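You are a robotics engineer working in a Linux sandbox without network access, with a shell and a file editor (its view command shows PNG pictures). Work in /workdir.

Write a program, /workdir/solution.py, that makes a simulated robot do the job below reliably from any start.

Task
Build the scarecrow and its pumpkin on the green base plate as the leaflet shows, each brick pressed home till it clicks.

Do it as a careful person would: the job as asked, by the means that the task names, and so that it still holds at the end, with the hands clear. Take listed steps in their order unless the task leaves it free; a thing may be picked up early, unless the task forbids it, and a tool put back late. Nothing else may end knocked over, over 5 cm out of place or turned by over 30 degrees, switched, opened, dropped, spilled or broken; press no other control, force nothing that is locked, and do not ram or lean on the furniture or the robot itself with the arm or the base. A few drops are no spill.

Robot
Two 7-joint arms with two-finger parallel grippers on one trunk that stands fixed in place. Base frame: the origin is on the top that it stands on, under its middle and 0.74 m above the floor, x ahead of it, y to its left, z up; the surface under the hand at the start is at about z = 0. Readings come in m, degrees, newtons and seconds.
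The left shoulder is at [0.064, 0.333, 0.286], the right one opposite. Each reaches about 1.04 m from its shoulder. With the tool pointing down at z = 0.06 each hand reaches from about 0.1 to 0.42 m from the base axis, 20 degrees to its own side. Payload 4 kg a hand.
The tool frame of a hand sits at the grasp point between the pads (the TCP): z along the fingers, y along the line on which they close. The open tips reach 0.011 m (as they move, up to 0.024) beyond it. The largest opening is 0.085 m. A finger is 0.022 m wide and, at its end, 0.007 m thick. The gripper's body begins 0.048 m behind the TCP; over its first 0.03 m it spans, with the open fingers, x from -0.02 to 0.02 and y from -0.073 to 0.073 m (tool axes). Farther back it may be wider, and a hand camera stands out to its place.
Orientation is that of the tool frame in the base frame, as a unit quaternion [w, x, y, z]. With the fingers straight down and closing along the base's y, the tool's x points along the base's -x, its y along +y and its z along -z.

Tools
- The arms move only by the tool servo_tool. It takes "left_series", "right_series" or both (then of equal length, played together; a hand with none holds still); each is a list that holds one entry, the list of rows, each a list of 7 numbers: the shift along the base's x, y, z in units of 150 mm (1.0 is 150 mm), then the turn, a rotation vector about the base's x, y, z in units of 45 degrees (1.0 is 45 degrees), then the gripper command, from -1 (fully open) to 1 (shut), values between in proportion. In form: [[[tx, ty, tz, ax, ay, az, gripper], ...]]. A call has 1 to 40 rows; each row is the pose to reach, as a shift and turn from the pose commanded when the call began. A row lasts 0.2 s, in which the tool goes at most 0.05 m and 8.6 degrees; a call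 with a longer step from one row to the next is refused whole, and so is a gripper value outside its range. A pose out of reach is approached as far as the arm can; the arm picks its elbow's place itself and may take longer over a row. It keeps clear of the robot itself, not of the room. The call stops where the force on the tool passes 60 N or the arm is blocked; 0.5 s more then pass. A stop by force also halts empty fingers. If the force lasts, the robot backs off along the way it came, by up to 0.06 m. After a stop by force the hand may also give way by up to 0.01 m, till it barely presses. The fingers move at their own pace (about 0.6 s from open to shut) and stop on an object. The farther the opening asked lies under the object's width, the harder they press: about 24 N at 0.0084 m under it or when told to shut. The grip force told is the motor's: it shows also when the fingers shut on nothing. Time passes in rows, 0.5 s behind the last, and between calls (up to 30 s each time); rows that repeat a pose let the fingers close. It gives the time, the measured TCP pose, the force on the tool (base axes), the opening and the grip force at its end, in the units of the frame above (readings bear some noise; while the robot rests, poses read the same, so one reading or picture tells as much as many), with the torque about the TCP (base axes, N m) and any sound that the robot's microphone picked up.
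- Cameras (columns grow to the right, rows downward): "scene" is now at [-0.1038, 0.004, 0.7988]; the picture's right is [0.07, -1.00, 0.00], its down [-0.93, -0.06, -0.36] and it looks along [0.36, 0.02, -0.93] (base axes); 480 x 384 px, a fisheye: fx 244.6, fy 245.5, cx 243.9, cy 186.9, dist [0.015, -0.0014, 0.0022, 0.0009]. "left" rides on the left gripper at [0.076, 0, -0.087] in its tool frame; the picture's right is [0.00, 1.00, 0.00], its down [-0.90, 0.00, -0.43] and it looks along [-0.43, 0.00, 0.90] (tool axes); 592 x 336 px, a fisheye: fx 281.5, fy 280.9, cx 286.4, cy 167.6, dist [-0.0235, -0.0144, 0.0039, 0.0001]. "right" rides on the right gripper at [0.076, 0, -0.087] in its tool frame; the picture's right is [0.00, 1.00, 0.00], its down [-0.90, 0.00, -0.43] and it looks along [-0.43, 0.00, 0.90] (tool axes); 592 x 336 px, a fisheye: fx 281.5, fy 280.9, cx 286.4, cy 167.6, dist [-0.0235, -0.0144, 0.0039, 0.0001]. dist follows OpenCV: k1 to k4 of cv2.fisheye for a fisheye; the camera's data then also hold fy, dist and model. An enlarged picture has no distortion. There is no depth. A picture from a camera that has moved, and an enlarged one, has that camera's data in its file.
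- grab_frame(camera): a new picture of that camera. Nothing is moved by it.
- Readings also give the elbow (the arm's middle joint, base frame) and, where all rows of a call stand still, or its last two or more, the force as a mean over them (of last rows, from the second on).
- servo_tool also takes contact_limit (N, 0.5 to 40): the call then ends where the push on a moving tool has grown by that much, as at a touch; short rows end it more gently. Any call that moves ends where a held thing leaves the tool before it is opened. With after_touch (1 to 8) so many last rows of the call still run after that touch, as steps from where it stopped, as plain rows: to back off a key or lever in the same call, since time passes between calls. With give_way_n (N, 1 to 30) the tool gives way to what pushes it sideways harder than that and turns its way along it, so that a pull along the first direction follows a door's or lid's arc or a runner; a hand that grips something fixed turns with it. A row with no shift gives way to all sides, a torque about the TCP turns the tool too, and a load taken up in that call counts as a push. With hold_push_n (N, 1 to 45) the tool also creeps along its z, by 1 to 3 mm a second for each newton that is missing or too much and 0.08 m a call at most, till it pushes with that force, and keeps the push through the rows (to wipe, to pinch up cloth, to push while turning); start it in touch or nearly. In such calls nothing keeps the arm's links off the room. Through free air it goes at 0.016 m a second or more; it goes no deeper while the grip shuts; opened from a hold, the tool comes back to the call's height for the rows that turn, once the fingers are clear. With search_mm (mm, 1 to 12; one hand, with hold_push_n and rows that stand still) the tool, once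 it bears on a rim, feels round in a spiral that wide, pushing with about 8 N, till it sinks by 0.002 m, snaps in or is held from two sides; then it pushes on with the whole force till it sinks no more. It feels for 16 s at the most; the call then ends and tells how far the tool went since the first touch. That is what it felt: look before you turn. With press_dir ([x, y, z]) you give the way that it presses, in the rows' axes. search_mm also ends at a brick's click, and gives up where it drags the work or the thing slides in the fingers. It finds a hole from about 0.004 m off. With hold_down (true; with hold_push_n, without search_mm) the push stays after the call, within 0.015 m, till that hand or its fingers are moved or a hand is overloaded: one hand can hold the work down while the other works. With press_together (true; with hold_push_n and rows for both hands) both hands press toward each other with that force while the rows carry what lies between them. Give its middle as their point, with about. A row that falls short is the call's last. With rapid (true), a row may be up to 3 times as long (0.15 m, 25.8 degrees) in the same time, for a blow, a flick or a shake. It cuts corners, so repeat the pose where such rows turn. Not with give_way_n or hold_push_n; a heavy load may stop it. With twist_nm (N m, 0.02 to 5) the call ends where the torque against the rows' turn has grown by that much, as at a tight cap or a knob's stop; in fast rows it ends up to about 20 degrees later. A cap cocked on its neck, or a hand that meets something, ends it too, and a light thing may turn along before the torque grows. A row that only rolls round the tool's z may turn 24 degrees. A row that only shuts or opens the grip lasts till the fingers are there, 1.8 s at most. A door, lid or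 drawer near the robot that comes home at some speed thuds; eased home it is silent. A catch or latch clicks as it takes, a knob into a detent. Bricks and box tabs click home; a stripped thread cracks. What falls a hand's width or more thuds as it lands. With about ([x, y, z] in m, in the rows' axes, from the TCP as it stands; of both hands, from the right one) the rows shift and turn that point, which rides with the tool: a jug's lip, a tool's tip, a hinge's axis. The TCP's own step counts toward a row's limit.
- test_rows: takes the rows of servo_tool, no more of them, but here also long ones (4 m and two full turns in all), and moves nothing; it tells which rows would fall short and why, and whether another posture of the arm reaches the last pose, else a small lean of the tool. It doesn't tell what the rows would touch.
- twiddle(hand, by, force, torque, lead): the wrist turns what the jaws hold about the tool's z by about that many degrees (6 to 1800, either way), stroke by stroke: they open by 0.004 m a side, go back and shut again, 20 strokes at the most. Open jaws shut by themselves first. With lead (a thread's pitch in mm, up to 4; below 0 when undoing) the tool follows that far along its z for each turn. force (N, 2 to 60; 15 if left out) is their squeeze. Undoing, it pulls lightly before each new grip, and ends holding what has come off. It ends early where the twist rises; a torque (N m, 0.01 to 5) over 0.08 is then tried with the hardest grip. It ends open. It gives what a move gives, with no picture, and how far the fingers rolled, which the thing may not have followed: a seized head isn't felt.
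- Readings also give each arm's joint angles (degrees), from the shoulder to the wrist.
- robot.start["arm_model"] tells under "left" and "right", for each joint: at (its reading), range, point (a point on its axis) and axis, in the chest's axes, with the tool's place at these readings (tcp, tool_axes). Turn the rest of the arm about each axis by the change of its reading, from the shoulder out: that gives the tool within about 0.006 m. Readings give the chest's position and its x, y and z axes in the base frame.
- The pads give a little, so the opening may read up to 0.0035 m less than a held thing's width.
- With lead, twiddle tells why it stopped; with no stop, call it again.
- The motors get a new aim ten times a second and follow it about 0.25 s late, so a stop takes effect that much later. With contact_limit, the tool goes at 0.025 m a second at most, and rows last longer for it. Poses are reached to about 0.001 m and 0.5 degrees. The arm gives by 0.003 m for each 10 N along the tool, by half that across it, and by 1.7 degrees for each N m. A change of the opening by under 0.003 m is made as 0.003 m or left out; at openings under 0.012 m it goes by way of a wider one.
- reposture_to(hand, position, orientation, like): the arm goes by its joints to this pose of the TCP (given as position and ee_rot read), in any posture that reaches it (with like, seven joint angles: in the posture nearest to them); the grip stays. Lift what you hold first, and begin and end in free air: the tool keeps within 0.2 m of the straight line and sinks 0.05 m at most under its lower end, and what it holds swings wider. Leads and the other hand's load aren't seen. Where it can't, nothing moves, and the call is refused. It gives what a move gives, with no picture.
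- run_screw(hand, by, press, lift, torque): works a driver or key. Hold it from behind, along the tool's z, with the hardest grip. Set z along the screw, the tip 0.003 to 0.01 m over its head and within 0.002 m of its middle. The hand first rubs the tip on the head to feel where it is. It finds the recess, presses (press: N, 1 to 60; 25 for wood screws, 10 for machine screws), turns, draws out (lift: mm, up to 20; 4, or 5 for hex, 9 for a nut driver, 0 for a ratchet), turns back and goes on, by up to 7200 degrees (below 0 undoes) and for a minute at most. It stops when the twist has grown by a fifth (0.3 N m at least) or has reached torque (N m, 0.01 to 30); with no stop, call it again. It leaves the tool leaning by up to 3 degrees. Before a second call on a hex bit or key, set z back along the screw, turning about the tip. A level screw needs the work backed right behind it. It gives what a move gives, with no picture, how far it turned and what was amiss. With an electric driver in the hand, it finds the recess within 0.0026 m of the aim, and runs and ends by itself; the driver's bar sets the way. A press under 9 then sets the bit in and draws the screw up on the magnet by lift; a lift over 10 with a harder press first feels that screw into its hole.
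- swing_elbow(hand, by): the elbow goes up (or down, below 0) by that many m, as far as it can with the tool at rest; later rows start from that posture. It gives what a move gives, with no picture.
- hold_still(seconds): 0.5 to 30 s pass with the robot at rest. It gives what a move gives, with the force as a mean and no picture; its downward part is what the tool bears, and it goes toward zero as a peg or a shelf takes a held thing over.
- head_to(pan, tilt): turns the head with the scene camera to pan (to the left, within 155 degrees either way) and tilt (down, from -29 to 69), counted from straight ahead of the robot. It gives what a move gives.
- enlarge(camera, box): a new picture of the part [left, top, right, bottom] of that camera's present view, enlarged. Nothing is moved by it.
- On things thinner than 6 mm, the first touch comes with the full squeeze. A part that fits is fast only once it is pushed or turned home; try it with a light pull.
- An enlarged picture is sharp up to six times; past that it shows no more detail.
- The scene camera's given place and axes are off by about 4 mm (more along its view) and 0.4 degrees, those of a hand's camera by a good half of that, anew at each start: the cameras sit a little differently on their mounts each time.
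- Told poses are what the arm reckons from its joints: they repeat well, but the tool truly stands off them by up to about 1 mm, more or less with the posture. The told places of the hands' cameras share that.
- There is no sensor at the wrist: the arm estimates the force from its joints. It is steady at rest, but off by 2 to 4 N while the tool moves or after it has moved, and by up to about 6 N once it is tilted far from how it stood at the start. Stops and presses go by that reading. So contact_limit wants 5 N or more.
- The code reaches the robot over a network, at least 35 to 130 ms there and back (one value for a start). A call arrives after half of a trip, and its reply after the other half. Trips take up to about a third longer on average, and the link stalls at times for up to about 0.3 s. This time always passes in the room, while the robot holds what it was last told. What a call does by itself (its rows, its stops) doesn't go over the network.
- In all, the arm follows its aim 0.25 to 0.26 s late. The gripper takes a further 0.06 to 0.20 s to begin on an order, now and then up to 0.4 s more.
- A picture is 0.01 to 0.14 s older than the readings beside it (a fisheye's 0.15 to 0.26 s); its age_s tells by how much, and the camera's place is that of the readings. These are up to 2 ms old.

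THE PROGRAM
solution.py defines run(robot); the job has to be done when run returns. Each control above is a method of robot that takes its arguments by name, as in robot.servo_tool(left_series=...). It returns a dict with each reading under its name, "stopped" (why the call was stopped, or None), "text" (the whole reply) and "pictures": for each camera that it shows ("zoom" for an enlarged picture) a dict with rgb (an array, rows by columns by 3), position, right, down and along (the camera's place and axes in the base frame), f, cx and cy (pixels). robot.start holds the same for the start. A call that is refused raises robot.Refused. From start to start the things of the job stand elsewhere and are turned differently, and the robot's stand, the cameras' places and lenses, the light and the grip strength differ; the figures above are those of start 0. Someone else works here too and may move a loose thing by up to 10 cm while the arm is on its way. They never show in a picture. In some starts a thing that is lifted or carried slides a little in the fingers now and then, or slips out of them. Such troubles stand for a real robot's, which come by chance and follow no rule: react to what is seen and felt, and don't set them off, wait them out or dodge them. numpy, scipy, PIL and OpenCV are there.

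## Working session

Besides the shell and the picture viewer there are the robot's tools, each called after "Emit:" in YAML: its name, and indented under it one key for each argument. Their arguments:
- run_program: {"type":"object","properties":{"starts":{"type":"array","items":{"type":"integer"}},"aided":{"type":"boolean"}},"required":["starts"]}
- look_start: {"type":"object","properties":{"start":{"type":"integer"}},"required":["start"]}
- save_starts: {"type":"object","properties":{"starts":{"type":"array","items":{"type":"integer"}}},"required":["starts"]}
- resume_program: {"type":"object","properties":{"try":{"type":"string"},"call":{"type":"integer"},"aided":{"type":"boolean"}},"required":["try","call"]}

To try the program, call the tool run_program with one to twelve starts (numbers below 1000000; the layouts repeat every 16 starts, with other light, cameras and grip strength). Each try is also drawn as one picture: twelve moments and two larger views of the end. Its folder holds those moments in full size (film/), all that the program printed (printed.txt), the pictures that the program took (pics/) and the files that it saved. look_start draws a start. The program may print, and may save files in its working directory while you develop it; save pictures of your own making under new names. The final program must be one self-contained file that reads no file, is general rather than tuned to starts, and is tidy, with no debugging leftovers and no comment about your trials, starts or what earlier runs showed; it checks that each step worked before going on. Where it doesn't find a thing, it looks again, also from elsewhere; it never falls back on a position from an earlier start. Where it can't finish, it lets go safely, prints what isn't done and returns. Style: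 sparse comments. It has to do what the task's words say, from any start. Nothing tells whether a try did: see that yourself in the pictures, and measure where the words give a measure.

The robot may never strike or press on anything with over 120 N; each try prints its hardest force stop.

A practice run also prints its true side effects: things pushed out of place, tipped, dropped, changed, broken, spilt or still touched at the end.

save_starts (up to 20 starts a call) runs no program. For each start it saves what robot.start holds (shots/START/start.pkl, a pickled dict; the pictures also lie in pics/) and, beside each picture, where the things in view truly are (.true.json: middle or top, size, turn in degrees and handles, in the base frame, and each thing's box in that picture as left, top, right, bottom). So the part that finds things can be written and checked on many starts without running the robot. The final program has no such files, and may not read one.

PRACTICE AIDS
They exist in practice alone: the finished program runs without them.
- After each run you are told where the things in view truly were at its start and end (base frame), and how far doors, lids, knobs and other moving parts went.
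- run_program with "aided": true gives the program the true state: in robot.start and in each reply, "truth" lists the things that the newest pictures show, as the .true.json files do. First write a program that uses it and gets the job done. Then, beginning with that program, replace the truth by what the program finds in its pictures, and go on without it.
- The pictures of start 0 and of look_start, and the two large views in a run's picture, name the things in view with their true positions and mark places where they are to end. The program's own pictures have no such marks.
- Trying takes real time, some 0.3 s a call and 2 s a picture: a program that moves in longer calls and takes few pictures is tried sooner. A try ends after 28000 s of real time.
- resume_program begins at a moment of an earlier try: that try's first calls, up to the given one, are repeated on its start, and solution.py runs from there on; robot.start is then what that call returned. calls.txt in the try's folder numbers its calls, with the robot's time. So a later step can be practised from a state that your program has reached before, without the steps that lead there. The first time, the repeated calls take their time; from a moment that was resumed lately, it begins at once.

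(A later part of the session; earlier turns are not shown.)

```bash
cd /workdir && cat src/10_base.py src/15_hand.py src/20_vision.py
```

```text
"""Builds the brick scarecrow and its pumpkin on the green base plate."""
import contextlib
import functools
import itertools

import cv2
import numpy as np
from numpy.lib.stride_tricks import sliding_window_view
from scipy.optimize import least_squares
from scipy.spatial.transform import Rotation

PITCH = 0.016
BRICK_HEIGHT = 0.0192
PLATE_HEIGHT = 0.0064
STUD_HEIGHT = 0.0042
STUD_RADIUS = 0.0047
HOLE_RADIUS = 0.00285
PLAY = 0.00028
WALL = 0.0016
BOARD_SIZE = (0.66, 0.21, 0.009)
BIN_SIZE = (0.23, 0.21, 0.075)
LEAFLET_WIDTH, LEAFLET_HEIGHT, LEAFLET_RUN = 0.42, 0.265, 0.135
X, Y, Z = np.eye(3)


class Trouble(Exception):
    """A step did not work; the caller may try another way."""


class NoWay(Trouble):
    """An arm cannot get somewhere; nothing has moved."""


class Missing(Trouble):
    """A thing is not where it was taken to be."""


# ---------------------------------------------------------------- poses

def unit(v):
    return v / np.maximum(np.linalg.norm(v, axis=-1, keepdims=True), 1e-12)


def rotation(vector):
    return cv2.Rodrigues(np.asarray(vector, float))[0]


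def rotation_vector(matrix):
    return Rotation.from_matrix(matrix[:3, :3]).as_rotvec()


def pose(position=(0, 0, 0), matrix=None):
    result = np.eye(4)
    result[:3, 3] = position
    if matrix is not None:
        result[:3, :3] = matrix
    return result


def shift(x=0.0, y=0.0, z=0.0):
    return pose((x, y, z))


def turn(axis, degrees):
    return pose(matrix=rotation(axis * np.radians(degrees)))


def inverse(frame):
    return pose(-frame[:3, :3].T @ frame[:3, 3], frame[:3, :3].T)


def apply(frame, points):
    return np.asarray(points) @ frame[:3, :3].T + frame[:3, 3]


def difference(a, b):
    """Shift and rotation vector that lead from pose b to pose a."""
    return np.r_[a[:3, 3] - b[:3, 3], rotation_vector(a[:3, :3] @ b[:3, :3].T)]


def moved(frame, step):
    return pose(frame[:3, 3] + step[:3], rotation(step[3:]) @ frame[:3, :3])


def gap(a, b):
    """Distance in m and angle in degrees between two poses."""
    step = difference(a, b)
    return np.linalg.norm(step[:3]), np.degrees(np.linalg.norm(step[3:]))


def apart(a, b):
    """The level distance between two points."""
    return np.linalg.norm((a - b)[..., :2], axis=-1)


def heading(frame):
    return np.degrees(np.arctan2(frame[1, 0], frame[0, 0]))


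def lean(frame):
    return np.degrees(np.arccos(np.clip(frame[2, 2], -1, 1)))


def level(frame, z):
    return shift(frame[0, 3], frame[1, 3], z) @ turn(Z, heading(frame))


def wrap(degrees):
    return (degrees + 180) % 360 - 180


# ---------------------------------------------------------------- shapes

class Solid:
    """A box, or a cylinder along its z, about the origin of a frame."""

    def __init__(self, frame, half, cylinder=False):
        self.frame, self.half, self.cylinder = frame, np.asarray(half, float), cylinder

    def placed(self, frame):
        return Solid(frame @ self.frame, self.half, self.cylinder)

    def grown(self, by):
        return Solid(self.frame, self.half + by, self.cylinder)

    def local(self, points):
        return (points - self.frame[:3, 3]) @ self.frame[:3, :3]

    def distance(self, points):
        p = np.abs(self.local(points))
        if self.cylinder:
            d = np.stack([np.hypot(p[..., 0], p[..., 1]) - self.half[0], p[..., 2] - self.half[2]], -1)
        else:
            d = p - self.half
        return np.linalg.norm(np.maximum(d, 0), axis=-1) + np.minimum(d.max(-1), 0)

    def hides(self, points, eye):
        p = self.local(points)
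        ray = self.local(eye) - p
        ray[np.abs(ray) < 1e-9] = 1e-9
        a, b = (-self.half - p) / ray, (self.half - p) / ray
        enter, leave = np.minimum(a, b).max(1), np.maximum(a, b).min(1)
        if self.cylinder:
            square = (ray[:, :2] ** 2).sum(1)
            nearest = -(p[:, :2] * ray[:, :2]).sum(1) / square
            spread = nearest ** 2 - ((p[:, :2] ** 2).sum(1) - self.half[0] ** 2) / square
            spread = np.sqrt(np.maximum(spread, 0))
            enter, leave = np.maximum(enter, nearest - spread), np.minimum(leave, nearest + spread)
        return (enter < leave) & (leave > 0) & (enter < 1)

    def corners(self):
        if self.cylinder:
            angles = np.radians(np.arange(0, 360, 30))
            signs = [(np.cos(a), np.sin(a), z) for a in angles for z in (-1, 1)]
        else:
            signs = list(itertools.product((-1, 1), repeat=3))
        return apply(self.frame, np.array(signs) * self.half)

    def surface(self, step):
        grids = [np.linspace(-1, 1, int(np.ceil(2 * h / step)) + 1) for h in self.half]
        p = np.stack(np.meshgrid(*grids), -1).reshape(-1, 3)
        p = p[np.abs(p).max(1) > 0.999]
        if self.cylinder:
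            p[:, :2] = unit(p[:, :2]) * np.abs(p[:, :2]).max(1, keepdims=True)
        return apply(self.frame, p * self.half)


def block(xs, ys, zs, cylinder=False):
    spans = np.array([xs, ys, zs], float)
    return Solid(pose(spans.mean(1)), np.abs(spans[:, 1] - spans[:, 0]) / 2, cylinder)


def rod(a, b, radius):
    a, b = np.array(a, float), np.array(b, float)
    along = unit(b - a)
    side = unit(np.cross(along, np.eye(3)[np.abs(along).argmin()]))
    frame = pose((a + b) / 2, np.c_[side, np.cross(along, side), along])
    return Solid(frame, (radius, radius, np.linalg.norm(b - a) / 2), cylinder=True)


def disc(point, radius):
    """Points round a point on the table."""
    return circle(np.array(point, float), radius, 12, EDGE)[:, :3]


def hidden(points, eye, solids):
    result = np.zeros(len(points), bool)
    for solid in solids:
        result |= solid.hides(points, eye)
    return result


EDGE, HOLE, STUD, FLANK, INSIDE = range(5)


def line(a, b, step, sort=EDGE):
    """Samples of an edge: rows of point, direction and sort."""
    a, b = np.array(a, float), np.array(b, float)
    count = max(2, int(round(np.linalg.norm(b - a) / step)))
    points = a + (b - a) * ((np.arange(count) + 0.5) / count)[:, None]
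    return np.c_[points, np.tile(unit(b - a), (count, 1)), np.full(count, sort)]


def polygon(corners, step, sort=EDGE):
    return np.vstack([line(a, b, step, sort) for a, b in zip(corners, np.roll(corners, -1, 0))])


def circle(centre, radius, count, sort):
    angles = (np.arange(count) + 0.5) * 2 * np.pi / count
    c, s, zero = np.cos(angles), np.sin(angles), np.zeros(count)
    return np.c_[centre + radius * np.c_[c, s, zero], -s, c, zero, np.full(count, sort)]


def rectangle(a, b, z):
    return np.array([(a, b, z), (-a, b, z), (-a, -b, z), (a, -b, z)])


class Shape:
    """Edges that show in pictures, and the solids that can hide them."""

    def __init__(self, edges, solids):
        self.edges, self.solids = edges, solids

    def seen_from(self, eye):
        edges = self.edges
        keep = ~hidden(edges[:, :3], eye, [s.grown(-0.00015) for s in self.solids])
        flank = edges[:, 6] == FLANK
        if flank.any():
            points = edges[flank, :3]
            keep[flank] = np.abs((unit(points * [1, 1, 0]) * unit((eye - points) * [1, 1, 0])).sum(1)) < 0.09
        return edges[keep]

    def placed(self, frame):
        edges = self.edges[self.edges[:, 6] != FLANK]
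        edges = np.c_[apply(frame, edges[:, :3]), edges[:, 3:6] @ frame[:3, :3].T, edges[:, 6]]
        return Shape(edges, [s.placed(frame) for s in self.solids])


class Kind:
    """A sort of brick. Its frame lies in the middle of its top face, x along its length."""

    def __init__(self, name, colour, length, width=2, height=BRICK_HEIGHT, cylinder=False):
        self.name, self.colour, self.height, self.cylinder = name, colour, height, cylinder
        self.a, self.b = length * PITCH / 2 - PLAY, width * PITCH / 2 - PLAY
        self.turns = (0, 90, 180, 270) if length == width else (0, 180)
        self.body = block((-self.a, self.a), (-self.b, self.b), (-height, 0), cylinder)
        self.hull = block((-self.a, self.a), (-self.b, self.b), (-height, STUD_HEIGHT), cylinder)
        self.studs = np.array([((i - (length - 1) / 2) * PITCH, (j - (width - 1) / 2) * PITCH, STUD_HEIGHT)
                               for i in range(length) for j in range(width)])
        self.radius = np.hypot(self.a, self.b)
        self.skin = self.hull.surface(0.008)
        rims = [circle(s, HOLE_RADIUS, 14, HOLE) for s in self.studs]
        rims += [circle(s, STUD_RADIUS, 14, STUD) for s in self.studs]
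        self.shape = Shape(np.vstack([self.outline(0.0015)] + rims), [self.body])
        self.sketch = Shape(self.outline(0.003 + self.a / 25), [self.body])

    def outline(self, step):
        a, b, h = self.a, self.b, self.height
        if self.cylinder:
            count = int(2 * np.pi * a / step)
            parts = [circle(Z * z, a, count, EDGE) for z in (0, -h)]
            parts += [line(p, p - Z * h, step, FLANK) for p in circle(Z * 0, a, 36, EDGE)[:, :3]]
        else:
            parts = [polygon(rectangle(a, b, z), step) for z in (0, -h)]
            parts += [line(p, p - Z * h, step) for p in rectangle(a, b, 0)]
        return np.vstack(parts)

    def nearest_twin(self, frame, wanted):
        """The pose of the same brick, by its symmetry, that is closest to the wanted one."""
        return min((frame @ turn(Z, t) for t in self.turns), key=lambda f: gap(f, wanted)[1])


BASE = Kind("green base plate", "green", 8, 6, PLATE_HEIGHT)
FOOT = Kind("brown 2x3 brick", "brown", 3)
LEG = Kind("blue 2x2 brick", "blue", 2)
HIPS = Kind("blue 2x6 brick", "blue", 6)
CHEST = Kind("red 2x4 brick", "red", 4)
ARMS = Kind("red 2x8 brick", "red", 8)
HAND = Kind("yellow 2x2 brick", "yellow", 2)
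ROUND = Kind("orange round brick", "orange", 2, cylinder=True)
BRIM = Kind("black 2x4 plate", "black", 4, height=PLATE_HEIGHT)
HAT = Kind("black 2x2 brick", "black", 2)
KINDS = (BASE, FOOT, LEG, HIPS, CHEST, ARMS, HAND, ROUND, BRIM, HAT)


# ---------------------------------------------------------------- the hand

FULL_OPENING = 0.085
WRIST_DEPTH = 0.3095
DOWN = turn(Y, 180)
CAMERA_MOUNT = pose((0.0757, 0, -0.087), np.array([Y, (-0.9026, 0, -0.4305), (-0.4305, 0, 0.9026)]).T)
HAND_BODY = [block((-0.0375, 0.0375), (-0.0375, 0.0375), (-0.142, -0.07), cylinder=True),
             block((-0.047, 0.047), (-0.047, 0.047), (-0.35, -0.142), cylinder=True),
             block((-0.056, -0.03), (-0.019, 0.019), (-0.135, -0.073)),
             block((0.03, 0.097), (-0.03, 0.03), (-0.135, -0.075)),
             block((0.03, 0.085), (-0.05, 0.05), (-0.18, -0.115))]


def tip_reach(opening):
    """How far the finger tips stand beyond the TCP."""
    return np.sqrt(0.0575 ** 2 - (0.037 - (FULL_OPENING - opening) / 2) ** 2) - 0.033


def finger_solids(opening):
    y, tip = opening / 2, tip_reach(opening)
    solids = []
    for s in (-1, 1):
        solids += [block((-0.011, 0.011), (s * y, s * (y + 0.0075)), (tip - 0.038, tip)),
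                   block((-0.014, 0.014), (s * y, s * (y + 0.025)), (tip - 0.046, tip - 0.034)),
                   block((-0.02, 0.02), (s * y, s * (y + 0.036)), (-0.048, tip - 0.044))]
    return solids + [block((-0.02, 0.02), (-0.073, 0.073), (-0.095, -0.048))]


@functools.lru_cache(maxsize=64)
def hand_skin(opening):
    """Points on the hand's surface, in the tool frame."""
    solids = finger_solids(opening) + HAND_BODY
    return np.vstack([s.surface(np.clip(0.5 * np.sort(s.half)[1], 0.005, 0.024)) for s in solids])


def clearance(points, solids, enough=0.03):
    """The least distance from the points to the solids, looked into only up to what is enough."""
    least = enough
    low, high = points.min(0), points.max(0)
    for solid in solids:
        middle, extent = solid.frame[:3, 3], np.abs(solid.frame[:3, :3]) @ solid.half + least
        if least > 0 and (low < middle + extent).all() and (high > middle - extent).all():
            near = points[(np.abs(points - middle) < extent).all(1)]
            if len(near):
                least = min(least, solid.distance(near).min())
    return least


def swept(frames, points):
    return np.vstack([apply(frame, points) for frame in frames])


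def hand_room(tool, opening, solids):
    """The room round the finger tips; the rest of the hand counts as a little thicker than it is."""
    skin = hand_skin(opening)
    tips = skin[:, 2] > tip_reach(opening) - 0.03
    return min(clearance(apply(tool, skin[tips]), solids), clearance(apply(tool, skin[~tips]), solids) - 0.007)


# ---------------------------------------------------------------- pictures

class View:
    """A distortion-free picture with the pose of its camera."""

    def __init__(self, rgb, frame, f, cx, cy):
        self.rgb, self.frame, self.f, self.centre = rgb, frame, f, np.array([cx, cy])
        self.eye = frame[:3, 3]
        self.smooth = cv2.GaussianBlur(rgb.astype(np.float32), (0, 0), 0.8)
        self.screens, self.white = [], None
        self.blank = np.zeros(rgb.shape[:2], bool)

    def project(self, points):
        p = (points - self.eye) @ self.frame[:3, :3]
        return self.f * p[..., :2] / np.maximum(p[..., 2:], 1e-3) + self.centre

    def rays(self, pixels):
        flat = (np.asarray(pixels, float) - self.centre) / self.f
        return np.concatenate([flat, np.ones_like(flat[..., :1])], -1) @ self.frame[:3, :3].T

    def on_plane(self, pixels, z):
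        rays = self.rays(pixels)
        return self.eye + rays * (z - self.eye[2]) / np.minimum(rays[..., 2:], -1e-3)

    def contains(self, pixels, margin=2):
        return ((pixels > margin) & (pixels < np.array(self.rgb.shape[1::-1]) - 1 - margin)).all(-1)

    def shows(self, points):
        return self.contains(self.project(points)) & ~hidden(points, self.eye, self.screens)

    def grain(self, point):
        """Metres per pixel at a point."""
        return (point - self.eye) @ self.frame[:3, 2] / self.f

    def sample(self, image, pixels):
        pixels = pixels.astype(np.float32)
        return cv2.remap(image, pixels[..., 0], pixels[..., 1], cv2.INTER_LINEAR, borderMode=cv2.BORDER_REPLICATE)

    def patch(self, point, grain, half):
        """The view turned toward a point and resampled to a given grain."""
        along = unit(point - self.eye)
        right = unit(np.cross(self.frame[:3, 1], along))
        frame = pose(self.eye, np.c_[right, np.cross(along, right), along])
        f = np.linalg.norm(point - self.eye) / grain
        grid = (np.mgrid[-half:half + 1, -half:half + 1][::-1].transpose(1, 2, 0)) / f
        points = self.eye + np.dstack([grid, np.ones(grid.shape[:2])]) @ frame[:3, :3].T
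        source = self.rgb.astype(np.float32)
        if grain > 1.3 * self.grain(point):
            source = cv2.GaussianBlur(source, (0, 0), 0.4 * grain / self.grain(point))
        pixels = self.project(points)
        result = View(self.sample(source, pixels), frame, f, half, half)
        result.blank = ~self.contains(pixels, 0)
        result.screens, result.white = self.screens, self.white
        return result

    def covered(self):
        """The pixels that show nothing, or only a screen."""
        mask = self.blank.astype(np.uint8)
        for solid in self.screens:
            corners = solid.corners()
            if ((corners - self.eye) @ self.frame[:3, 2]).min() > 0.01:
                cv2.fillConvexPoly(mask, cv2.convexHull(np.round(self.project(corners)).astype(np.int32)), 1)
        return mask > 0

    def colours(self, points):
        return self.sample(self.smooth, self.project(points)[None])[0]


def camera_frame(picture):
    u, _, vt = np.linalg.svd(np.array([picture["right"], picture["down"], picture["along"]]).T)
    return pose(picture["position"], u @ vt)


def edge_offsets(view, frame, edges, reach):
    """For each edge sample: pixel, normal, offset to the best edge nearby, and that edge's clearness."""
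    points = apply(frame, edges[:, :3])
    pixels = view.project(points)
    along = view.project(points + edges[:, 3:6] @ frame[:3, :3].T * 1e-4) - pixels
    along = unit(along)
    normal = np.c_[along[:, 1], -along[:, 0]]
    steps = np.arange(-int(reach) - 3, int(reach) + 4)
    grid = pixels[:, None] + steps[:, None] * normal[:, None]
    strips = [view.sample(view.smooth, grid + side * along[:, None]) for side in (-1.2, 0, 1.2)]
    profile = sum(strips) / 3
    slope = (profile[:, 2:] - profile[:, :-2]) / 2
    across = np.linalg.norm(slope, axis=2)
    lengthwise = np.linalg.norm(strips[2] - strips[0], axis=2)[:, 1:-1] / 2.4
    clear = np.maximum(across - 1.2 * lengthwise, 0) / (np.linalg.norm(profile[:, 1:-1], axis=2) + 25)
    clear = clear ** 2 / (clear ** 2 + 0.014 ** 2)
    holes = edges[:, 6] == HOLE
    clear[holes] *= slope[holes].sum(2) < 0
    peak = (across[:, 1:-1] >= across[:, :-2]) & (across[:, 1:-1] > across[:, 2:])
    merit = peak * clear[:, 1:-1] * np.exp(-0.5 * (steps[2:-2] / (0.7 * reach)) ** 2)
    rows, best = np.arange(len(edges)), merit.argmax(1) + 1
    before, at, after = (across[rows, best + k] for k in (-1, 0, 1))
    offset = steps[1:-1][best] + 0.5 * (before - after) / np.minimum(before - 2 * at + after, -1e-6)
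    return pixels, normal, offset, clear[rows, best] * peak[rows, best - 1]


class Fit:
    """A shape's pose, brought onto the edges of a picture."""

    def __init__(self, view, shape, guess, slack, reach=0.002):
        self.view, self.shape, self.frame = view, shape, guess
        self.support = np.zeros(5)
        self.shown = 0.0
        grain = view.grain(guess[:3, 3])
        self.tight = max(0.7, 0.00015 / grain)
        stiffness = np.diag(1 / np.r_[slack[:3], np.radians(slack[3:])] ** 2)
        reach = max(reach / grain, 2.5)
        for span in np.r_[np.geomspace(reach, 2.5 * self.tight, 5), 2.5 * self.tight]:
            edges = self.visible_edges()
            if len(edges) < 20:
                return
            pixels, normal, offset, clear = edge_offsets(view, self.frame, edges, span)
            targets = pixels + normal * offset[:, None]
            weight = clear * np.where(edges[:, 6] == STUD, 0.3, 1.0)
            for scale in (0.6 * span, 0.35 * span, 0.25 * span):
                points = apply(self.frame, edges[:, :3])
                error = ((targets - view.project(points)) * normal).sum(1)
                depth = (points - view.eye) @ view.frame[:3, 2]
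                slant = -((pixels - view.centre) * normal).sum(1)
                pull = np.c_[view.f * normal, slant] / depth[:, None] @ view.frame[:3, :3].T
                jacobian = np.c_[pull, np.cross(points - self.frame[:3, 3], pull)]
                w = weight / (1 + (error / scale) ** 2) ** 2 / (3 * scale) ** 2
                self.information = jacobian.T @ (jacobian * w[:, None])
                force = jacobian.T @ (w * error) + stiffness @ difference(guess, self.frame)
                self.frame = moved(self.frame, np.linalg.solve(self.information + stiffness, force))
        self.measure()

    def visible_edges(self):
        edges = self.shape.seen_from(apply(inverse(self.frame), self.view.eye))
        shown = self.view.shows(apply(self.frame, edges[:, :3]))
        self.shown = shown.mean()
        return edges[shown]

    def measure(self):
        edges = self.visible_edges()
        if len(edges) >= 20:
            _, _, offset, clear = edge_offsets(self.view, self.frame, edges, 2.5 * self.tight)
            hit = clear * np.exp(-0.5 * (offset / (1.3 * self.tight)) ** 2)
            sorts = np.where(edges[:, 6] == FLANK, EDGE, edges[:, 6])
            self.support = np.array([hit[sorts == s].sum() / max((sorts == s).sum(), 8) for s in range(5)])
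```

```bash
cd /workdir && cat src/25_finding.py src/27_things.py src/30_motion.py
```

```text
# ---------------------------------------------------------------- finding bricks

# Bounds of log(red / green), log(green / blue) and log(brightness), against the grey of the board.
COLOURS = {
    "green": ((-3.0, -0.9), (0.3, 1.8), (-1.8, 0.3)),
    "brown": ((0.38, 0.8), (0.4, 1.5), (-1.9, -0.5)),
    "blue": ((-2.5, -0.3), (-1.6, -0.5), (-1.6, 0.4)),
    "red": ((1.05, 2.8), (-0.2, 1.1), (-1.3, 0.4)),
    "yellow": ((0.15, 0.47), (1.4, 3.2), (-0.7, 0.6)),
    "orange": ((0.55, 1.0), (1.15, 2.6), (-0.8, 0.6)),
    "black": ((-0.3, 0.35), (-0.4, 0.7), (-4.0, -1.3)),
    "table": ((0.15, 0.27), (0.4, 1.0), (-0.7, 0.4)),
}
COLOUR_BLUR = np.array([0.07, 0.18, 0.18])
SEARCH_GRAIN = 0.001
DIRECTIONS = 8


def likeness(rgb, white, colour):
    logs = np.log((rgb + 8) / (white + 8))
    tint = np.stack([logs[..., 0] - logs[..., 1], logs[..., 1] - logs[..., 2],
                     np.log((rgb.max(-1) + 8) / (white.mean() + 8))], -1)
    low, high = np.array(COLOURS[colour]).T
    return np.exp(-0.5 * (((tint - np.clip(tint, low, high)) / COLOUR_BLUR) ** 2).sum(-1)).astype(np.float32)


def ring(pixels, outward, count=28):
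    """Points spread along the outline of some pixels, moved outward."""
    hull = cv2.convexHull(pixels.astype(np.float32))[:, 0]
    sides = np.roll(hull, -1, 0) - hull
    ends = np.cumsum(np.linalg.norm(sides, axis=1))
    along = (np.arange(count) + 0.5) / count * ends[-1]
    k = np.searchsorted(ends, along)
    way = unit(sides[k])
    return hull[k] + sides[k] - way * (ends[k] - along)[:, None] + outward * np.c_[way[:, 1], -way[:, 0]]


class Matcher:
    """Scores the poses of one kind of brick in a picture, at all shifts within a radius."""

    def __init__(self, view, kind, centre, radius):
        self.kind, self.reach = kind, int(radius / SEARCH_GRAIN)
        self.view = view.patch(centre, SEARCH_GRAIN, self.reach + int(1.25 * kind.radius / SEARCH_GRAIN) + 24)
        rgb = self.view.smooth
        bright = np.linalg.norm(rgb, axis=2)
        down, right = np.gradient(rgb, axis=(0, 1))
        maps = []
        for angle in np.arange(DIRECTIONS) * np.pi / DIRECTIONS:
            c, s = np.cos(angle), np.sin(angle)
            excess = np.linalg.norm(c * down - s * right, axis=2) - 1.2 * np.linalg.norm(c * right + s * down, axis=2)
            excess = np.maximum(excess, 0) / (bright + 25)
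            maps.append(cv2.GaussianBlur(excess / (excess + 0.05), (0, 0), 0.8))
        wide = cv2.GaussianBlur(bright, (0, 0), 3.5)
        maps.append(np.clip(4 * (wide - cv2.GaussianBlur(bright, (0, 0), 1.0)) / (wide + 25), -0.5, 1))
        maps.append(likeness(rgb, view.white, kind.colour))
        maps = np.array(maps, np.float32)
        maps[:, cv2.dilate(self.view.covered().astype(np.uint8), None) > 0] = np.r_[[0.15] * DIRECTIONS, 0, 0.4][:, None]
        self.windows = sliding_window_view(maps, (2 * self.reach + 1,) * 2, axis=(1, 2))

    def match(self, frame):
        """The best score of an attitude, and its pose at that shift."""
        view, kind = self.view, self.kind
        eye = apply(inverse(frame), view.eye)
        edges = kind.sketch.seen_from(eye)
        pixels = view.project(apply(frame, edges[:, :3]))
        along = view.project(apply(frame, edges[:, :3] + 0.001 * edges[:, 3:6])) - pixels
        direction = np.round(np.arctan2(along[:, 1], along[:, 0]) / np.pi * DIRECTIONS) % DIRECTIONS
        parts = [(pixels, direction, 1.0),
                 (ring(view.project(apply(frame, kind.body.corners())), -2.5), DIRECTIONS + 1, 0.5),
                 (ring(view.project(apply(frame, kind.hull.corners())), 2.5), DIRECTIONS + 1, -0.5)]
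        if eye[2] > 0.3 * np.linalg.norm(eye):
            parts.append((view.project(apply(frame, kind.studs)), DIRECTIONS, 0.25))
        score = 0
        for pixels, channel, weight in parts:
            column, row = np.clip(np.round(pixels - self.reach), 0, self.windows.shape[1] - 1).astype(int).T
            score = score + weight * self.windows[np.asarray(channel, int), row, column].mean(0)
        row, column = np.unravel_index(score.argmax(), score.shape)
        pixel = view.project(frame[:3, 3]) + [column - self.reach, row - self.reach]
        return score[row, column], pose(view.on_plane(pixel, frame[2, 3]), frame[:3, :3])


def merit_of(kind, fit):
    """From 0 to 1: how well the edges, the studs and the colour of a fitted brick bear it out."""
    view, grain = fit.view, fit.view.grain(fit.frame[:3, 3])
    hues = []
    for solid, outward in ((kind.body, -0.0025), (kind.hull, 0.003)):
        pixels = ring(view.project(apply(fit.frame, solid.corners())), outward / grain, 48)
        points = view.eye + view.rays(pixels) * grain * view.f
        points = points[view.shows(points)]
        hues.append(likeness(view.colours(points), view.white, kind.colour).mean() if len(points) > 4 else 0.3)
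    merit = 0.45 * fit.support[EDGE] + 0.2 * fit.support[HOLE] + 0.35 * (hues[0] - hues[1])
    return merit * min(1.0, 0.5 + 0.6 * fit.shown)


class Brick:
    """A loose brick, and how sure the sight of it was."""

    def __init__(self, kind, frame, merit=1.0):
        self.kind, self.frame, self.merit = kind, frame, merit

    @property
    def middle(self):
        return apply(self.frame, self.kind.body.frame[:3, 3])

    @property
    def solid(self):
        return self.kind.hull.placed(self.frame)


def resting(kind, attitude, point, floor):
    """The pose of a brick with its middle over a point and its lowest corner at the floor's height."""
    frame = pose(point, attitude[:3, :3]) @ inverse(kind.body.frame)
    return shift(z=floor - apply(frame, kind.hull.corners())[:, 2].min()) @ frame


def locate(view, kind, point, radius, floor):
    """The best match for a kind of brick within a radius of a point; floor(point) is the height it lies at."""
    matcher = Matcher(view, kind, point, radius)
    step = np.clip(np.degrees(0.002 / kind.radius), 3, 8)
    yaws = np.arange(0, kind.turns[1], step)
    first = [matcher.match(resting(kind, turn(Z, yaw), point, floor(point))) for yaw in yaws]
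    scores = np.array([score for score, _ in first])
    peaks = np.flatnonzero((scores >= np.roll(scores, 1)) & (scores >= np.roll(scores, -1)))
    peaks = peaks[np.argsort(-scores[peaks])][:2]
    if scores.max() < 0.3:
        return None
    guesses = []
    steepest = min(30.0, np.degrees(0.6 * BOARD_SIZE[2] / kind.b))
    for k in peaks:
        middle = apply(first[k][1], kind.body.frame[:3, 3])
        guesses.append(matcher.match(resting(kind, turn(Z, yaws[k]), middle, floor(middle))))
        for way, slope, yaw in itertools.product(range(0, 360, 45), (0.5, 1.1), yaws[k] + np.array([-step, 0, step])):
            attitude = turn(turn(Z, yaws[k] + way)[:3, 0], slope * steepest) @ turn(Z, yaw)
            score, frame = matcher.match(resting(kind, attitude, middle, 0.0))
            guesses.append((score - 0.01, frame))
    guesses.sort(key=lambda guess: -guess[0])
    found = [refine(view, kind, frame) for _, frame in guesses[:3]]
    return max(found, key=lambda brick: brick.merit)


def refine(view, kind, frame):
    fit = Fit(view, kind.shape, frame, (0.005, 0.005, 0.005, 8, 8, 8), 0.002)
    fit = Fit(view, kind.shape, fit.frame, (0.004, 0.004, 0.003, 5, 5, 5), 0.001)
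    return Brick(kind, fit.frame, merit_of(kind, fit))


def coloured_spots(view, colour):
    """Points on the table that stand out from their surroundings in a colour."""
    middle = view.on_plane(np.array(view.rgb.shape[1::-1]) / 2, 0.015)
    scale = min(1.0, view.grain(middle) / 0.002)
    small = cv2.resize(view.smooth, None, fx=scale, fy=scale, interpolation=cv2.INTER_AREA)
    free = cv2.resize((~view.covered()).astype(np.float32), small.shape[1::-1], interpolation=cv2.INTER_AREA)
    like = likeness(small, view.white, colour) * free
    size = 0.001 * scale / view.grain(middle)
    inner = cv2.GaussianBlur(like, (0, 0), 7 * size)
    strength = inner - (0 if colour == "green" else cv2.GaussianBlur(like, (0, 0), 40 * size))
    peaks = (strength > 0.3) & (strength == cv2.dilate(strength, np.ones((int(24 * size) | 1,) * 2)))
    pixels = np.argwhere(peaks)[np.argsort(-strength[peaks]), ::-1]
    return view.on_plane((pixels + 0.5) / scale - 0.5, 0.018)


def bricks_in(view, kinds, floor, wanted):
    """All bricks of some kinds that a picture shows, at the points for which wanted(point) holds."""
    found = []
    for colour in dict.fromkeys(kind.colour for kind in kinds):
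        for point in coloured_spots(view, colour):
            taken = any(b.kind.colour == colour and b.solid.distance(point) < 0.008 for b in found)
            if wanted(point) and not taken:
                seen = [locate(view, kind, point, kind.radius, floor) for kind in KINDS if kind.colour == colour]
                seen = [brick for brick in seen if brick and brick.merit > 0.35]
                if seen:
                    found.append(max(seen, key=lambda brick: brick.merit))
    return found


# ---------------------------------------------------------------- finding the board, the table, the leaflet and the bin

def border(length, width, grow, z=0.0):
    """Points round a rectangle, without its corners, each moved outward."""
    t = np.linspace(-0.42, 0.42, 8)[:, None]
    sides = [t * length * X + s * (width / 2 + grow) * Y for s in (-1, 1)]
    sides += [t * width * Y + s * (length / 2 + grow) * X for s in (-1, 1)]
    return np.vstack(sides) + z * Z


SHEET = shift(z=LEAFLET_HEIGHT / 2) @ turn(X, np.degrees(np.arctan2(LEAFLET_HEIGHT, LEAFLET_RUN)))
SHEET_LENGTH = np.hypot(LEAFLET_HEIGHT, LEAFLET_RUN)


def board_probes(d):
    return [border(*BOARD_SIZE[:2], grow, BOARD_SIZE[2]) for grow in (-d, d, d)]


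def leaflet_probes(d):
    return [apply(SHEET, border(LEAFLET_WIDTH, SHEET_LENGTH, grow)) for grow in (-d, d, d)]


def bin_probes(d):
    length, width, height = BIN_SIZE
    return [border(length, width, -0.006, 0.75 * height), border(length, width, d, height), border(length, width, d)]


def find_pale(view, probes, period, allowed):
    """The pose of a pale thing, by the step in warmth of colour from inside its outline to the wood around it."""
    warmth = np.log((view.smooth[..., 0] + 8) / (view.smooth[..., 2] + 8))
    warmth[view.covered()] = np.nan
    warmth = np.pad(warmth[1:-1, 1:-1], 1, constant_values=np.nan)
    matrix = view.frame[:3, :3].astype(np.float32)

    def best(xs, ys, yaws, d):
        places = np.stack(np.meshgrid(xs, ys, [0]), -1).reshape(-1, 3)
        places = places[allowed(places)] if d > 0.01 else places
        offsets = (places - view.eye).astype(np.float32) @ matrix
        results = []
        for yaw in yaws:
            values = []
            for points in probes(d):
                p = offsets[:, None] + apply(turn(Z, yaw), points).astype(np.float32) @ matrix
                values.append(view.sample(warmth, view.f * p[..., :2] / p[..., 2:] + view.centre))
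            scores = np.nan_to_num(np.clip(np.fmax(values[1], values[2]) - values[0], -0.2, 0.6), nan=0.2).mean(1)
            results.append((scores.max(), *places[scores.argmax(), :2], yaw))
        return max(results)

    score, x, y, yaw = best(np.arange(0.1, 1.1, 0.02), np.arange(-0.95, 0.95, 0.02), np.arange(0, period, 5), 0.018)
    for step, d in ((0.005, 0.008), (0.0015, 0.004)):
        around = np.arange(-5, 6) * step
        score, x, y, yaw = best(x + around, y + around, yaw + around * 200, d)
    return shift(x, y) @ turn(Z, yaw), score


def find_table(view, board):
    """A flat solid round the stretch of pale wood that the board lies on."""
    grid = np.mgrid[-0.4:1.5:0.01, -1.2:1.2:0.01, 0:1].transpose(1, 2, 3, 0)[:, :, 0]
    pixels = view.project(grid)
    wood = likeness(view.sample(view.smooth, pixels), view.white, "table") * view.contains(pixels)
    wood = (cv2.GaussianBlur(wood, (0, 0), 1.5) > 0.7).astype(np.uint8)
    wood = cv2.morphologyEx(wood, cv2.MORPH_OPEN, np.ones((5, 5)))
    near_board = board.distance(grid) < 0.06
    labels = cv2.connectedComponents(wood | near_board)[1]
    points = grid[labels == labels[near_board][0]]
    middle, size, angle = cv2.minAreaRect(points[:, :2].astype(np.float32))
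    return Solid(shift(*middle) @ turn(Z, angle), (size[0] / 2 + 0.015, size[1] / 2 + 0.015, 0.2))


# ---------------------------------------------------------------- the arms

SAFE_HEIGHT = 0.35
ROW_SHIFT, ROW_TURN = 0.04, 7.5


def straight(a, b, step=ROW_SHIFT):
    """Poses from a (left out) to b, a row apart."""
    distance, angle = gap(b, a)
    count = int(np.ceil(max(distance / step, angle / ROW_TURN, 1e-3)))
    return [moved(a, difference(b, a) * k / count) for k in range(1, count + 1)]


def split_turn(a, b):
    """The turn from a to b as a tilt (rotation vector) and a following spin about the vertical (degrees)."""
    x, y, z, w = Rotation.from_matrix(b[:3, :3] @ a[:3, :3].T).as_quat()
    spin = wrap(np.degrees(2 * np.arctan2(z, w)))
    return rotation_vector(turn(Z, -spin)[:3, :3] @ b[:3, :3] @ a[:3, :3].T), spin


class Chain:
    """An arm's kinematics, to foresee where its joints go."""

    def __init__(self, model, chest):
        self.rest = np.radians(model["at"])
        self.points = apply(chest, model["point"])
        self.axes = unit(np.array(model["axis"]) @ chest[:3, :3].T)
        self.tool = chest @ pose(model["tcp"], np.array(model["tool_axes"]).T)
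        self.low, self.high = np.radians(np.array(model["range"]) + [3, -3]).T
        self.low[3] = np.radians(16)
        self.shoulder = np.r_[self.points[0, :2], self.points[1, 2]]

    def forward(self, joints):
        matrix, origin = np.eye(3), np.zeros(3)
        points, axes = [], []
        for point, axis, angle in zip(self.points, self.axes, joints - self.rest):
            points.append(matrix @ point + origin)
            axes.append(matrix @ axis)
            matrix = matrix @ rotation(axis * angle)
            origin = points[-1] - matrix @ point
        return pose(origin, matrix) @ self.tool, np.array(points), np.array(axes)

    def solve(self, joints, target, rounds=3):
        for _ in range(rounds):
            tool, points, axes = self.forward(joints)
            error = difference(target, tool)
            jacobian = np.c_[np.cross(axes, tool[:3, 3] - points), axes].T
            joints = joints + jacobian.T @ np.linalg.solve(jacobian @ jacobian.T + 1e-5 * np.eye(6), error)
        return joints, points, np.abs(error).max()

    def track(self, joints, path):
        """The joints at the end of a path and points along the forearm on the way; None if out of range."""
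        low, high = np.minimum(self.low, joints - 0.02), np.maximum(self.high, joints + 0.02)
        forearm = []
        for target in path:
            before = joints
            joints, points, error = self.solve(joints, target)
            if error > 0.004 or (joints < low).any() or (joints > high).any() or np.abs(joints - before).max() > 0.6:
                return None
            forearm.append(np.linspace(points[3], points[5], 6))
        return joints, np.vstack(forearm)

    def polar(self, point):
        x, y = point[:2] - self.shoulder[:2]
        return np.hypot(x, y), np.degrees(np.arctan2(y, x))

    def at(self, radius, azimuth, z):
        return np.r_[self.shoulder[:2] + radius * turn(Z, azimuth)[:2, 0], z]

    def stretch(self, tool):
        return np.linalg.norm(apply(tool, -WRIST_DEPTH * Z) - self.shoulder)

    def raised(self, tool, z, straighten=False):
        """The pose lifted to a height, and drawn in if the arm would be too short there."""
        result = shift(z=z - tool[2, 3]) @ tool
        if straighten:
            back = np.r_[0, 0, 0, split_turn(tool, DOWN)[0]] * np.clip((z - tool[2, 3]) / 0.22, 0, 1)
            result = moved(result @ shift(z=-0.6 * WRIST_DEPTH), back) @ shift(z=0.6 * WRIST_DEPTH)
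            result[2, 3] = z
        inward = unit((self.shoulder - apply(tool, -WRIST_DEPTH * Z)) * [1, 1, 0])
        limit = max(0.7, self.stretch(tool))
        for _ in range(60):
            if self.stretch(result) <= limit:
                break
            result = pose(0.005 * inward) @ result
        return result

    def perch(self, tool):
        """An upright pose high above a tool pose, and the plain elbow-up posture for it."""
        radius, azimuth = self.polar(apply(tool, -0.5 * WRIST_DEPTH * Z))
        roll = np.clip(wrap(split_turn(DOWN, tool)[1] - azimuth + 180), -165, 165)
        target = pose(self.at(np.clip(radius, 0.36, 0.55), azimuth, SAFE_HEIGHT)) @ turn(Z, azimuth + roll - 180) @ DOWN
        joints = np.radians([azimuth * np.sign(self.axes[0, 2]), 20, 0, 70, 0, 90, 0])
        upright, _, axes = self.forward(joints)
        joints[6] = np.radians(split_turn(upright, target)[1]) * np.sign(axes[6, 2])
        return target, self.solve(joints, target, 8)[0]

    def crossings(self, a, b):
        """Ways from a to b: in a line or round the shoulder, spinning the short or the long way."""
        tilt, short = split_turn(a, b)
        (radius_a, azimuth_a), (radius_b, azimuth_b) = self.polar(a[:3, 3]), self.polar(b[:3, 3])
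        for spin, round_about in itertools.product((short, short - np.copysign(360, short)), (False, True)):
            length = np.linalg.norm(b[:3, 3] - a[:3, 3])
            if round_about:
                length += max(radius_a, radius_b) * np.radians(abs(azimuth_b - azimuth_a)) * 0.4
            angle = np.hypot(spin, np.degrees(np.linalg.norm(tilt)))
            count = int(np.ceil(max(length / ROW_SHIFT, angle / ROW_TURN, 1e-3)))
            path = []
            for t in np.arange(1, count + 1) / count:
                position = a[:3, 3] + t * (b[:3, 3] - a[:3, 3])
                if round_about:
                    position = self.at(radius_a + t * (radius_b - radius_a),
                                       azimuth_a + t * (azimuth_b - azimuth_a), position[2])
                path.append(pose(position, rotation(Z * np.radians(spin) * t) @ rotation(tilt * t) @ a[:3, :3]))
            yield path

    def routes(self, joints, a, b, skin, solids):
        """Free and reachable paths from a to b (up, across, down), lowest first, each with its last joints."""
        lowest = max(a[2, 3], b[2, 3])
        room_a, room_b = (min(0.012, clearance(apply(end, skin), solids)) - 0.002 for end in (a, b))
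        heights = np.arange(lowest, max(lowest, SAFE_HEIGHT) + 0.03, 0.05)
        for straighten, z in itertools.product((False, True), heights):
            over_a, over_b = self.raised(a, z, straighten), self.raised(b, z, straighten)
            up, down = straight(a, over_a), straight(over_b, b)
            if clearance(swept(up, skin), solids) < room_a or clearance(swept(down, skin), solids) < room_b:
                continue
            near = gap(over_a, over_b)[0] < 0.03 and gap(over_a, over_b)[1] < 10
            for across in self.crossings(over_a, over_b):
                if clearance(swept(across, skin), solids) < (min(room_a, room_b) if near else 0.015):
                    continue
                path = up + across + across[-1:] + down
                result = self.track(joints, path)
                if result and clearance(result[1], solids, 0.06) >= 0.055:
                    yield path, result[0]


class Lens:
    """A camera that takes enlarged, distortion-free pictures."""

    def __init__(self, robot, name):
        self.robot, self.name = robot, name
        self.data = robot.start["pictures"][name]
        self.correction, self.white = np.eye(4), None

    def picture(self, frame, points):
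        """A view that takes in the points, and the camera's pose as the robot tells it."""
        data = self.data
        p = apply(inverse(frame), points)
        angle = np.minimum(np.arctan2(np.hypot(p[:, 0], p[:, 1]), p[:, 2]), 1.3)
        bent = angle * (1 + sum(k * angle ** (2 * n + 2) for n, k in enumerate(data["dist"])))
        pixels = unit(p[:, :2]) * bent[:, None] * data["f"] + [data["cx"], data["cy"]]
        size = np.array(data["rgb"].shape[1::-1])
        half = np.clip(np.ptp(pixels, axis=0).max() / 2, 30, size.min() / 2 - 1)
        middle = np.clip((pixels.min(0) + pixels.max(0)) / 2, half, size - 1 - half)
        box = [int(v) for v in (*(middle - half), *(middle + half))]
        zoom = self.robot.enlarge(camera=self.name, box=box)["pictures"]["zoom"]
        told = camera_frame(zoom)
        view = View(np.asarray(zoom["rgb"]), told @ self.correction, zoom["f"], zoom["cx"], zoom["cy"])
        view.white = self.white
        return view, told


class Arm:
    def __init__(self, robot, name):
        self.robot, self.name, self.reply = robot, name, robot.start
        chest = pose(robot.start["chest position"], np.array(robot.start["chest axes"]).T)
        self.chain = Chain(robot.start["arm_model"][name], chest)
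        self.lens = Lens(robot, name)
        self.aim, self.opening = self.tool, FULL_OPENING
        self.parked = self.calibrated = False
        self.clicks = 0

    def reading(self, what):
        return self.reply[f"{self.name}_{what}"]

    @property
    def tool(self):
        w, x, y, z = self.reading("ee_rot")
        return pose(self.reading("position"), Rotation.from_quat([x, y, z, w]).as_matrix())

    @property
    def joints(self):
        return np.radians(self.reading("joint angles"))

    @property
    def width(self):
        return self.reading("width")

    def series(self, path):
        grip = float(np.clip(1 - 2 * self.opening / FULL_OPENING, -1, 1))
        steps = [difference(target, self.aim) / np.repeat([0.15, np.pi / 4], 3) for target in path]
        return {f"{self.name}_series": [[[*map(float, step), grip] for step in steps]]}

    def first_part(self, path):
        turned = [gap(target, self.aim)[1] > 165 for target in path[:40]]
        return turned.index(True) if any(turned) else len(turned)

    def can_follow(self, path):
        return "fall short" not in self.robot.test_rows(**self.series(path[:self.first_part(path)]))["text"]

    def follow(self, path, **options):
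        """Plays a path, one pose a row. Returns why it stopped early, or None."""
        self.parked = False
        while path:
            count = self.first_part(path)
            self.reply = self.robot.servo_tool(**self.series(path[:count]), **options)
            self.aim, path = path[count - 1], path[count:]
            self.clicks += sum(line.count("click") for line in self.reply["text"].splitlines() if "heard" in line)
            note_reply(self, options)  #D
            stopped = self.reply["stopped"] or ("out of reach" if "out of reach" in self.reply["text"] else None)
            if stopped or "hold_push_n" in options:
                self.aim = self.tool
                return stopped
        return None

    def go(self, path):
        stopped = self.follow(path)
        if stopped:
            raise Trouble(f"the {self.name} arm stopped: {stopped}")

    def grip(self, opening):
        self.opening = opening
        self.follow([self.aim])

    def reposture(self, target, joints):
        x, y, z, w = Rotation.from_matrix(target[:3, :3]).as_quat()
        self.parked = False
        self.reply = self.robot.reposture_to(hand=self.name, position=target[:3, 3].tolist(),
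                                             orientation=[float(v) for v in (w, x, y, z)],
                                             like=np.degrees(joints).tolist())
        self.aim = self.tool
        if gap(self.tool, target)[0] > 0.01:
            raise Trouble(f"the {self.name} arm did not get to its new posture")

    def body(self):
        """Rough solids for the links and the hand."""
        _, points, _ = self.chain.forward(self.joints)
        links = [rod(points[a], points[b], radius) for a, b, radius in ((1, 3, 0.055), (3, 5, 0.05))]
        return links + [solid.placed(self.tool) for solid in HAND_BODY + finger_solids(self.width)]

    def look(self, points):
        view, told = self.lens.picture(self.tool @ CAMERA_MOUNT, points)
        view.tool = told @ inverse(CAMERA_MOUNT)
        view.screens = [s.placed(view.tool).grown(0.001) for s in finger_solids(self.width)]
        return view
```

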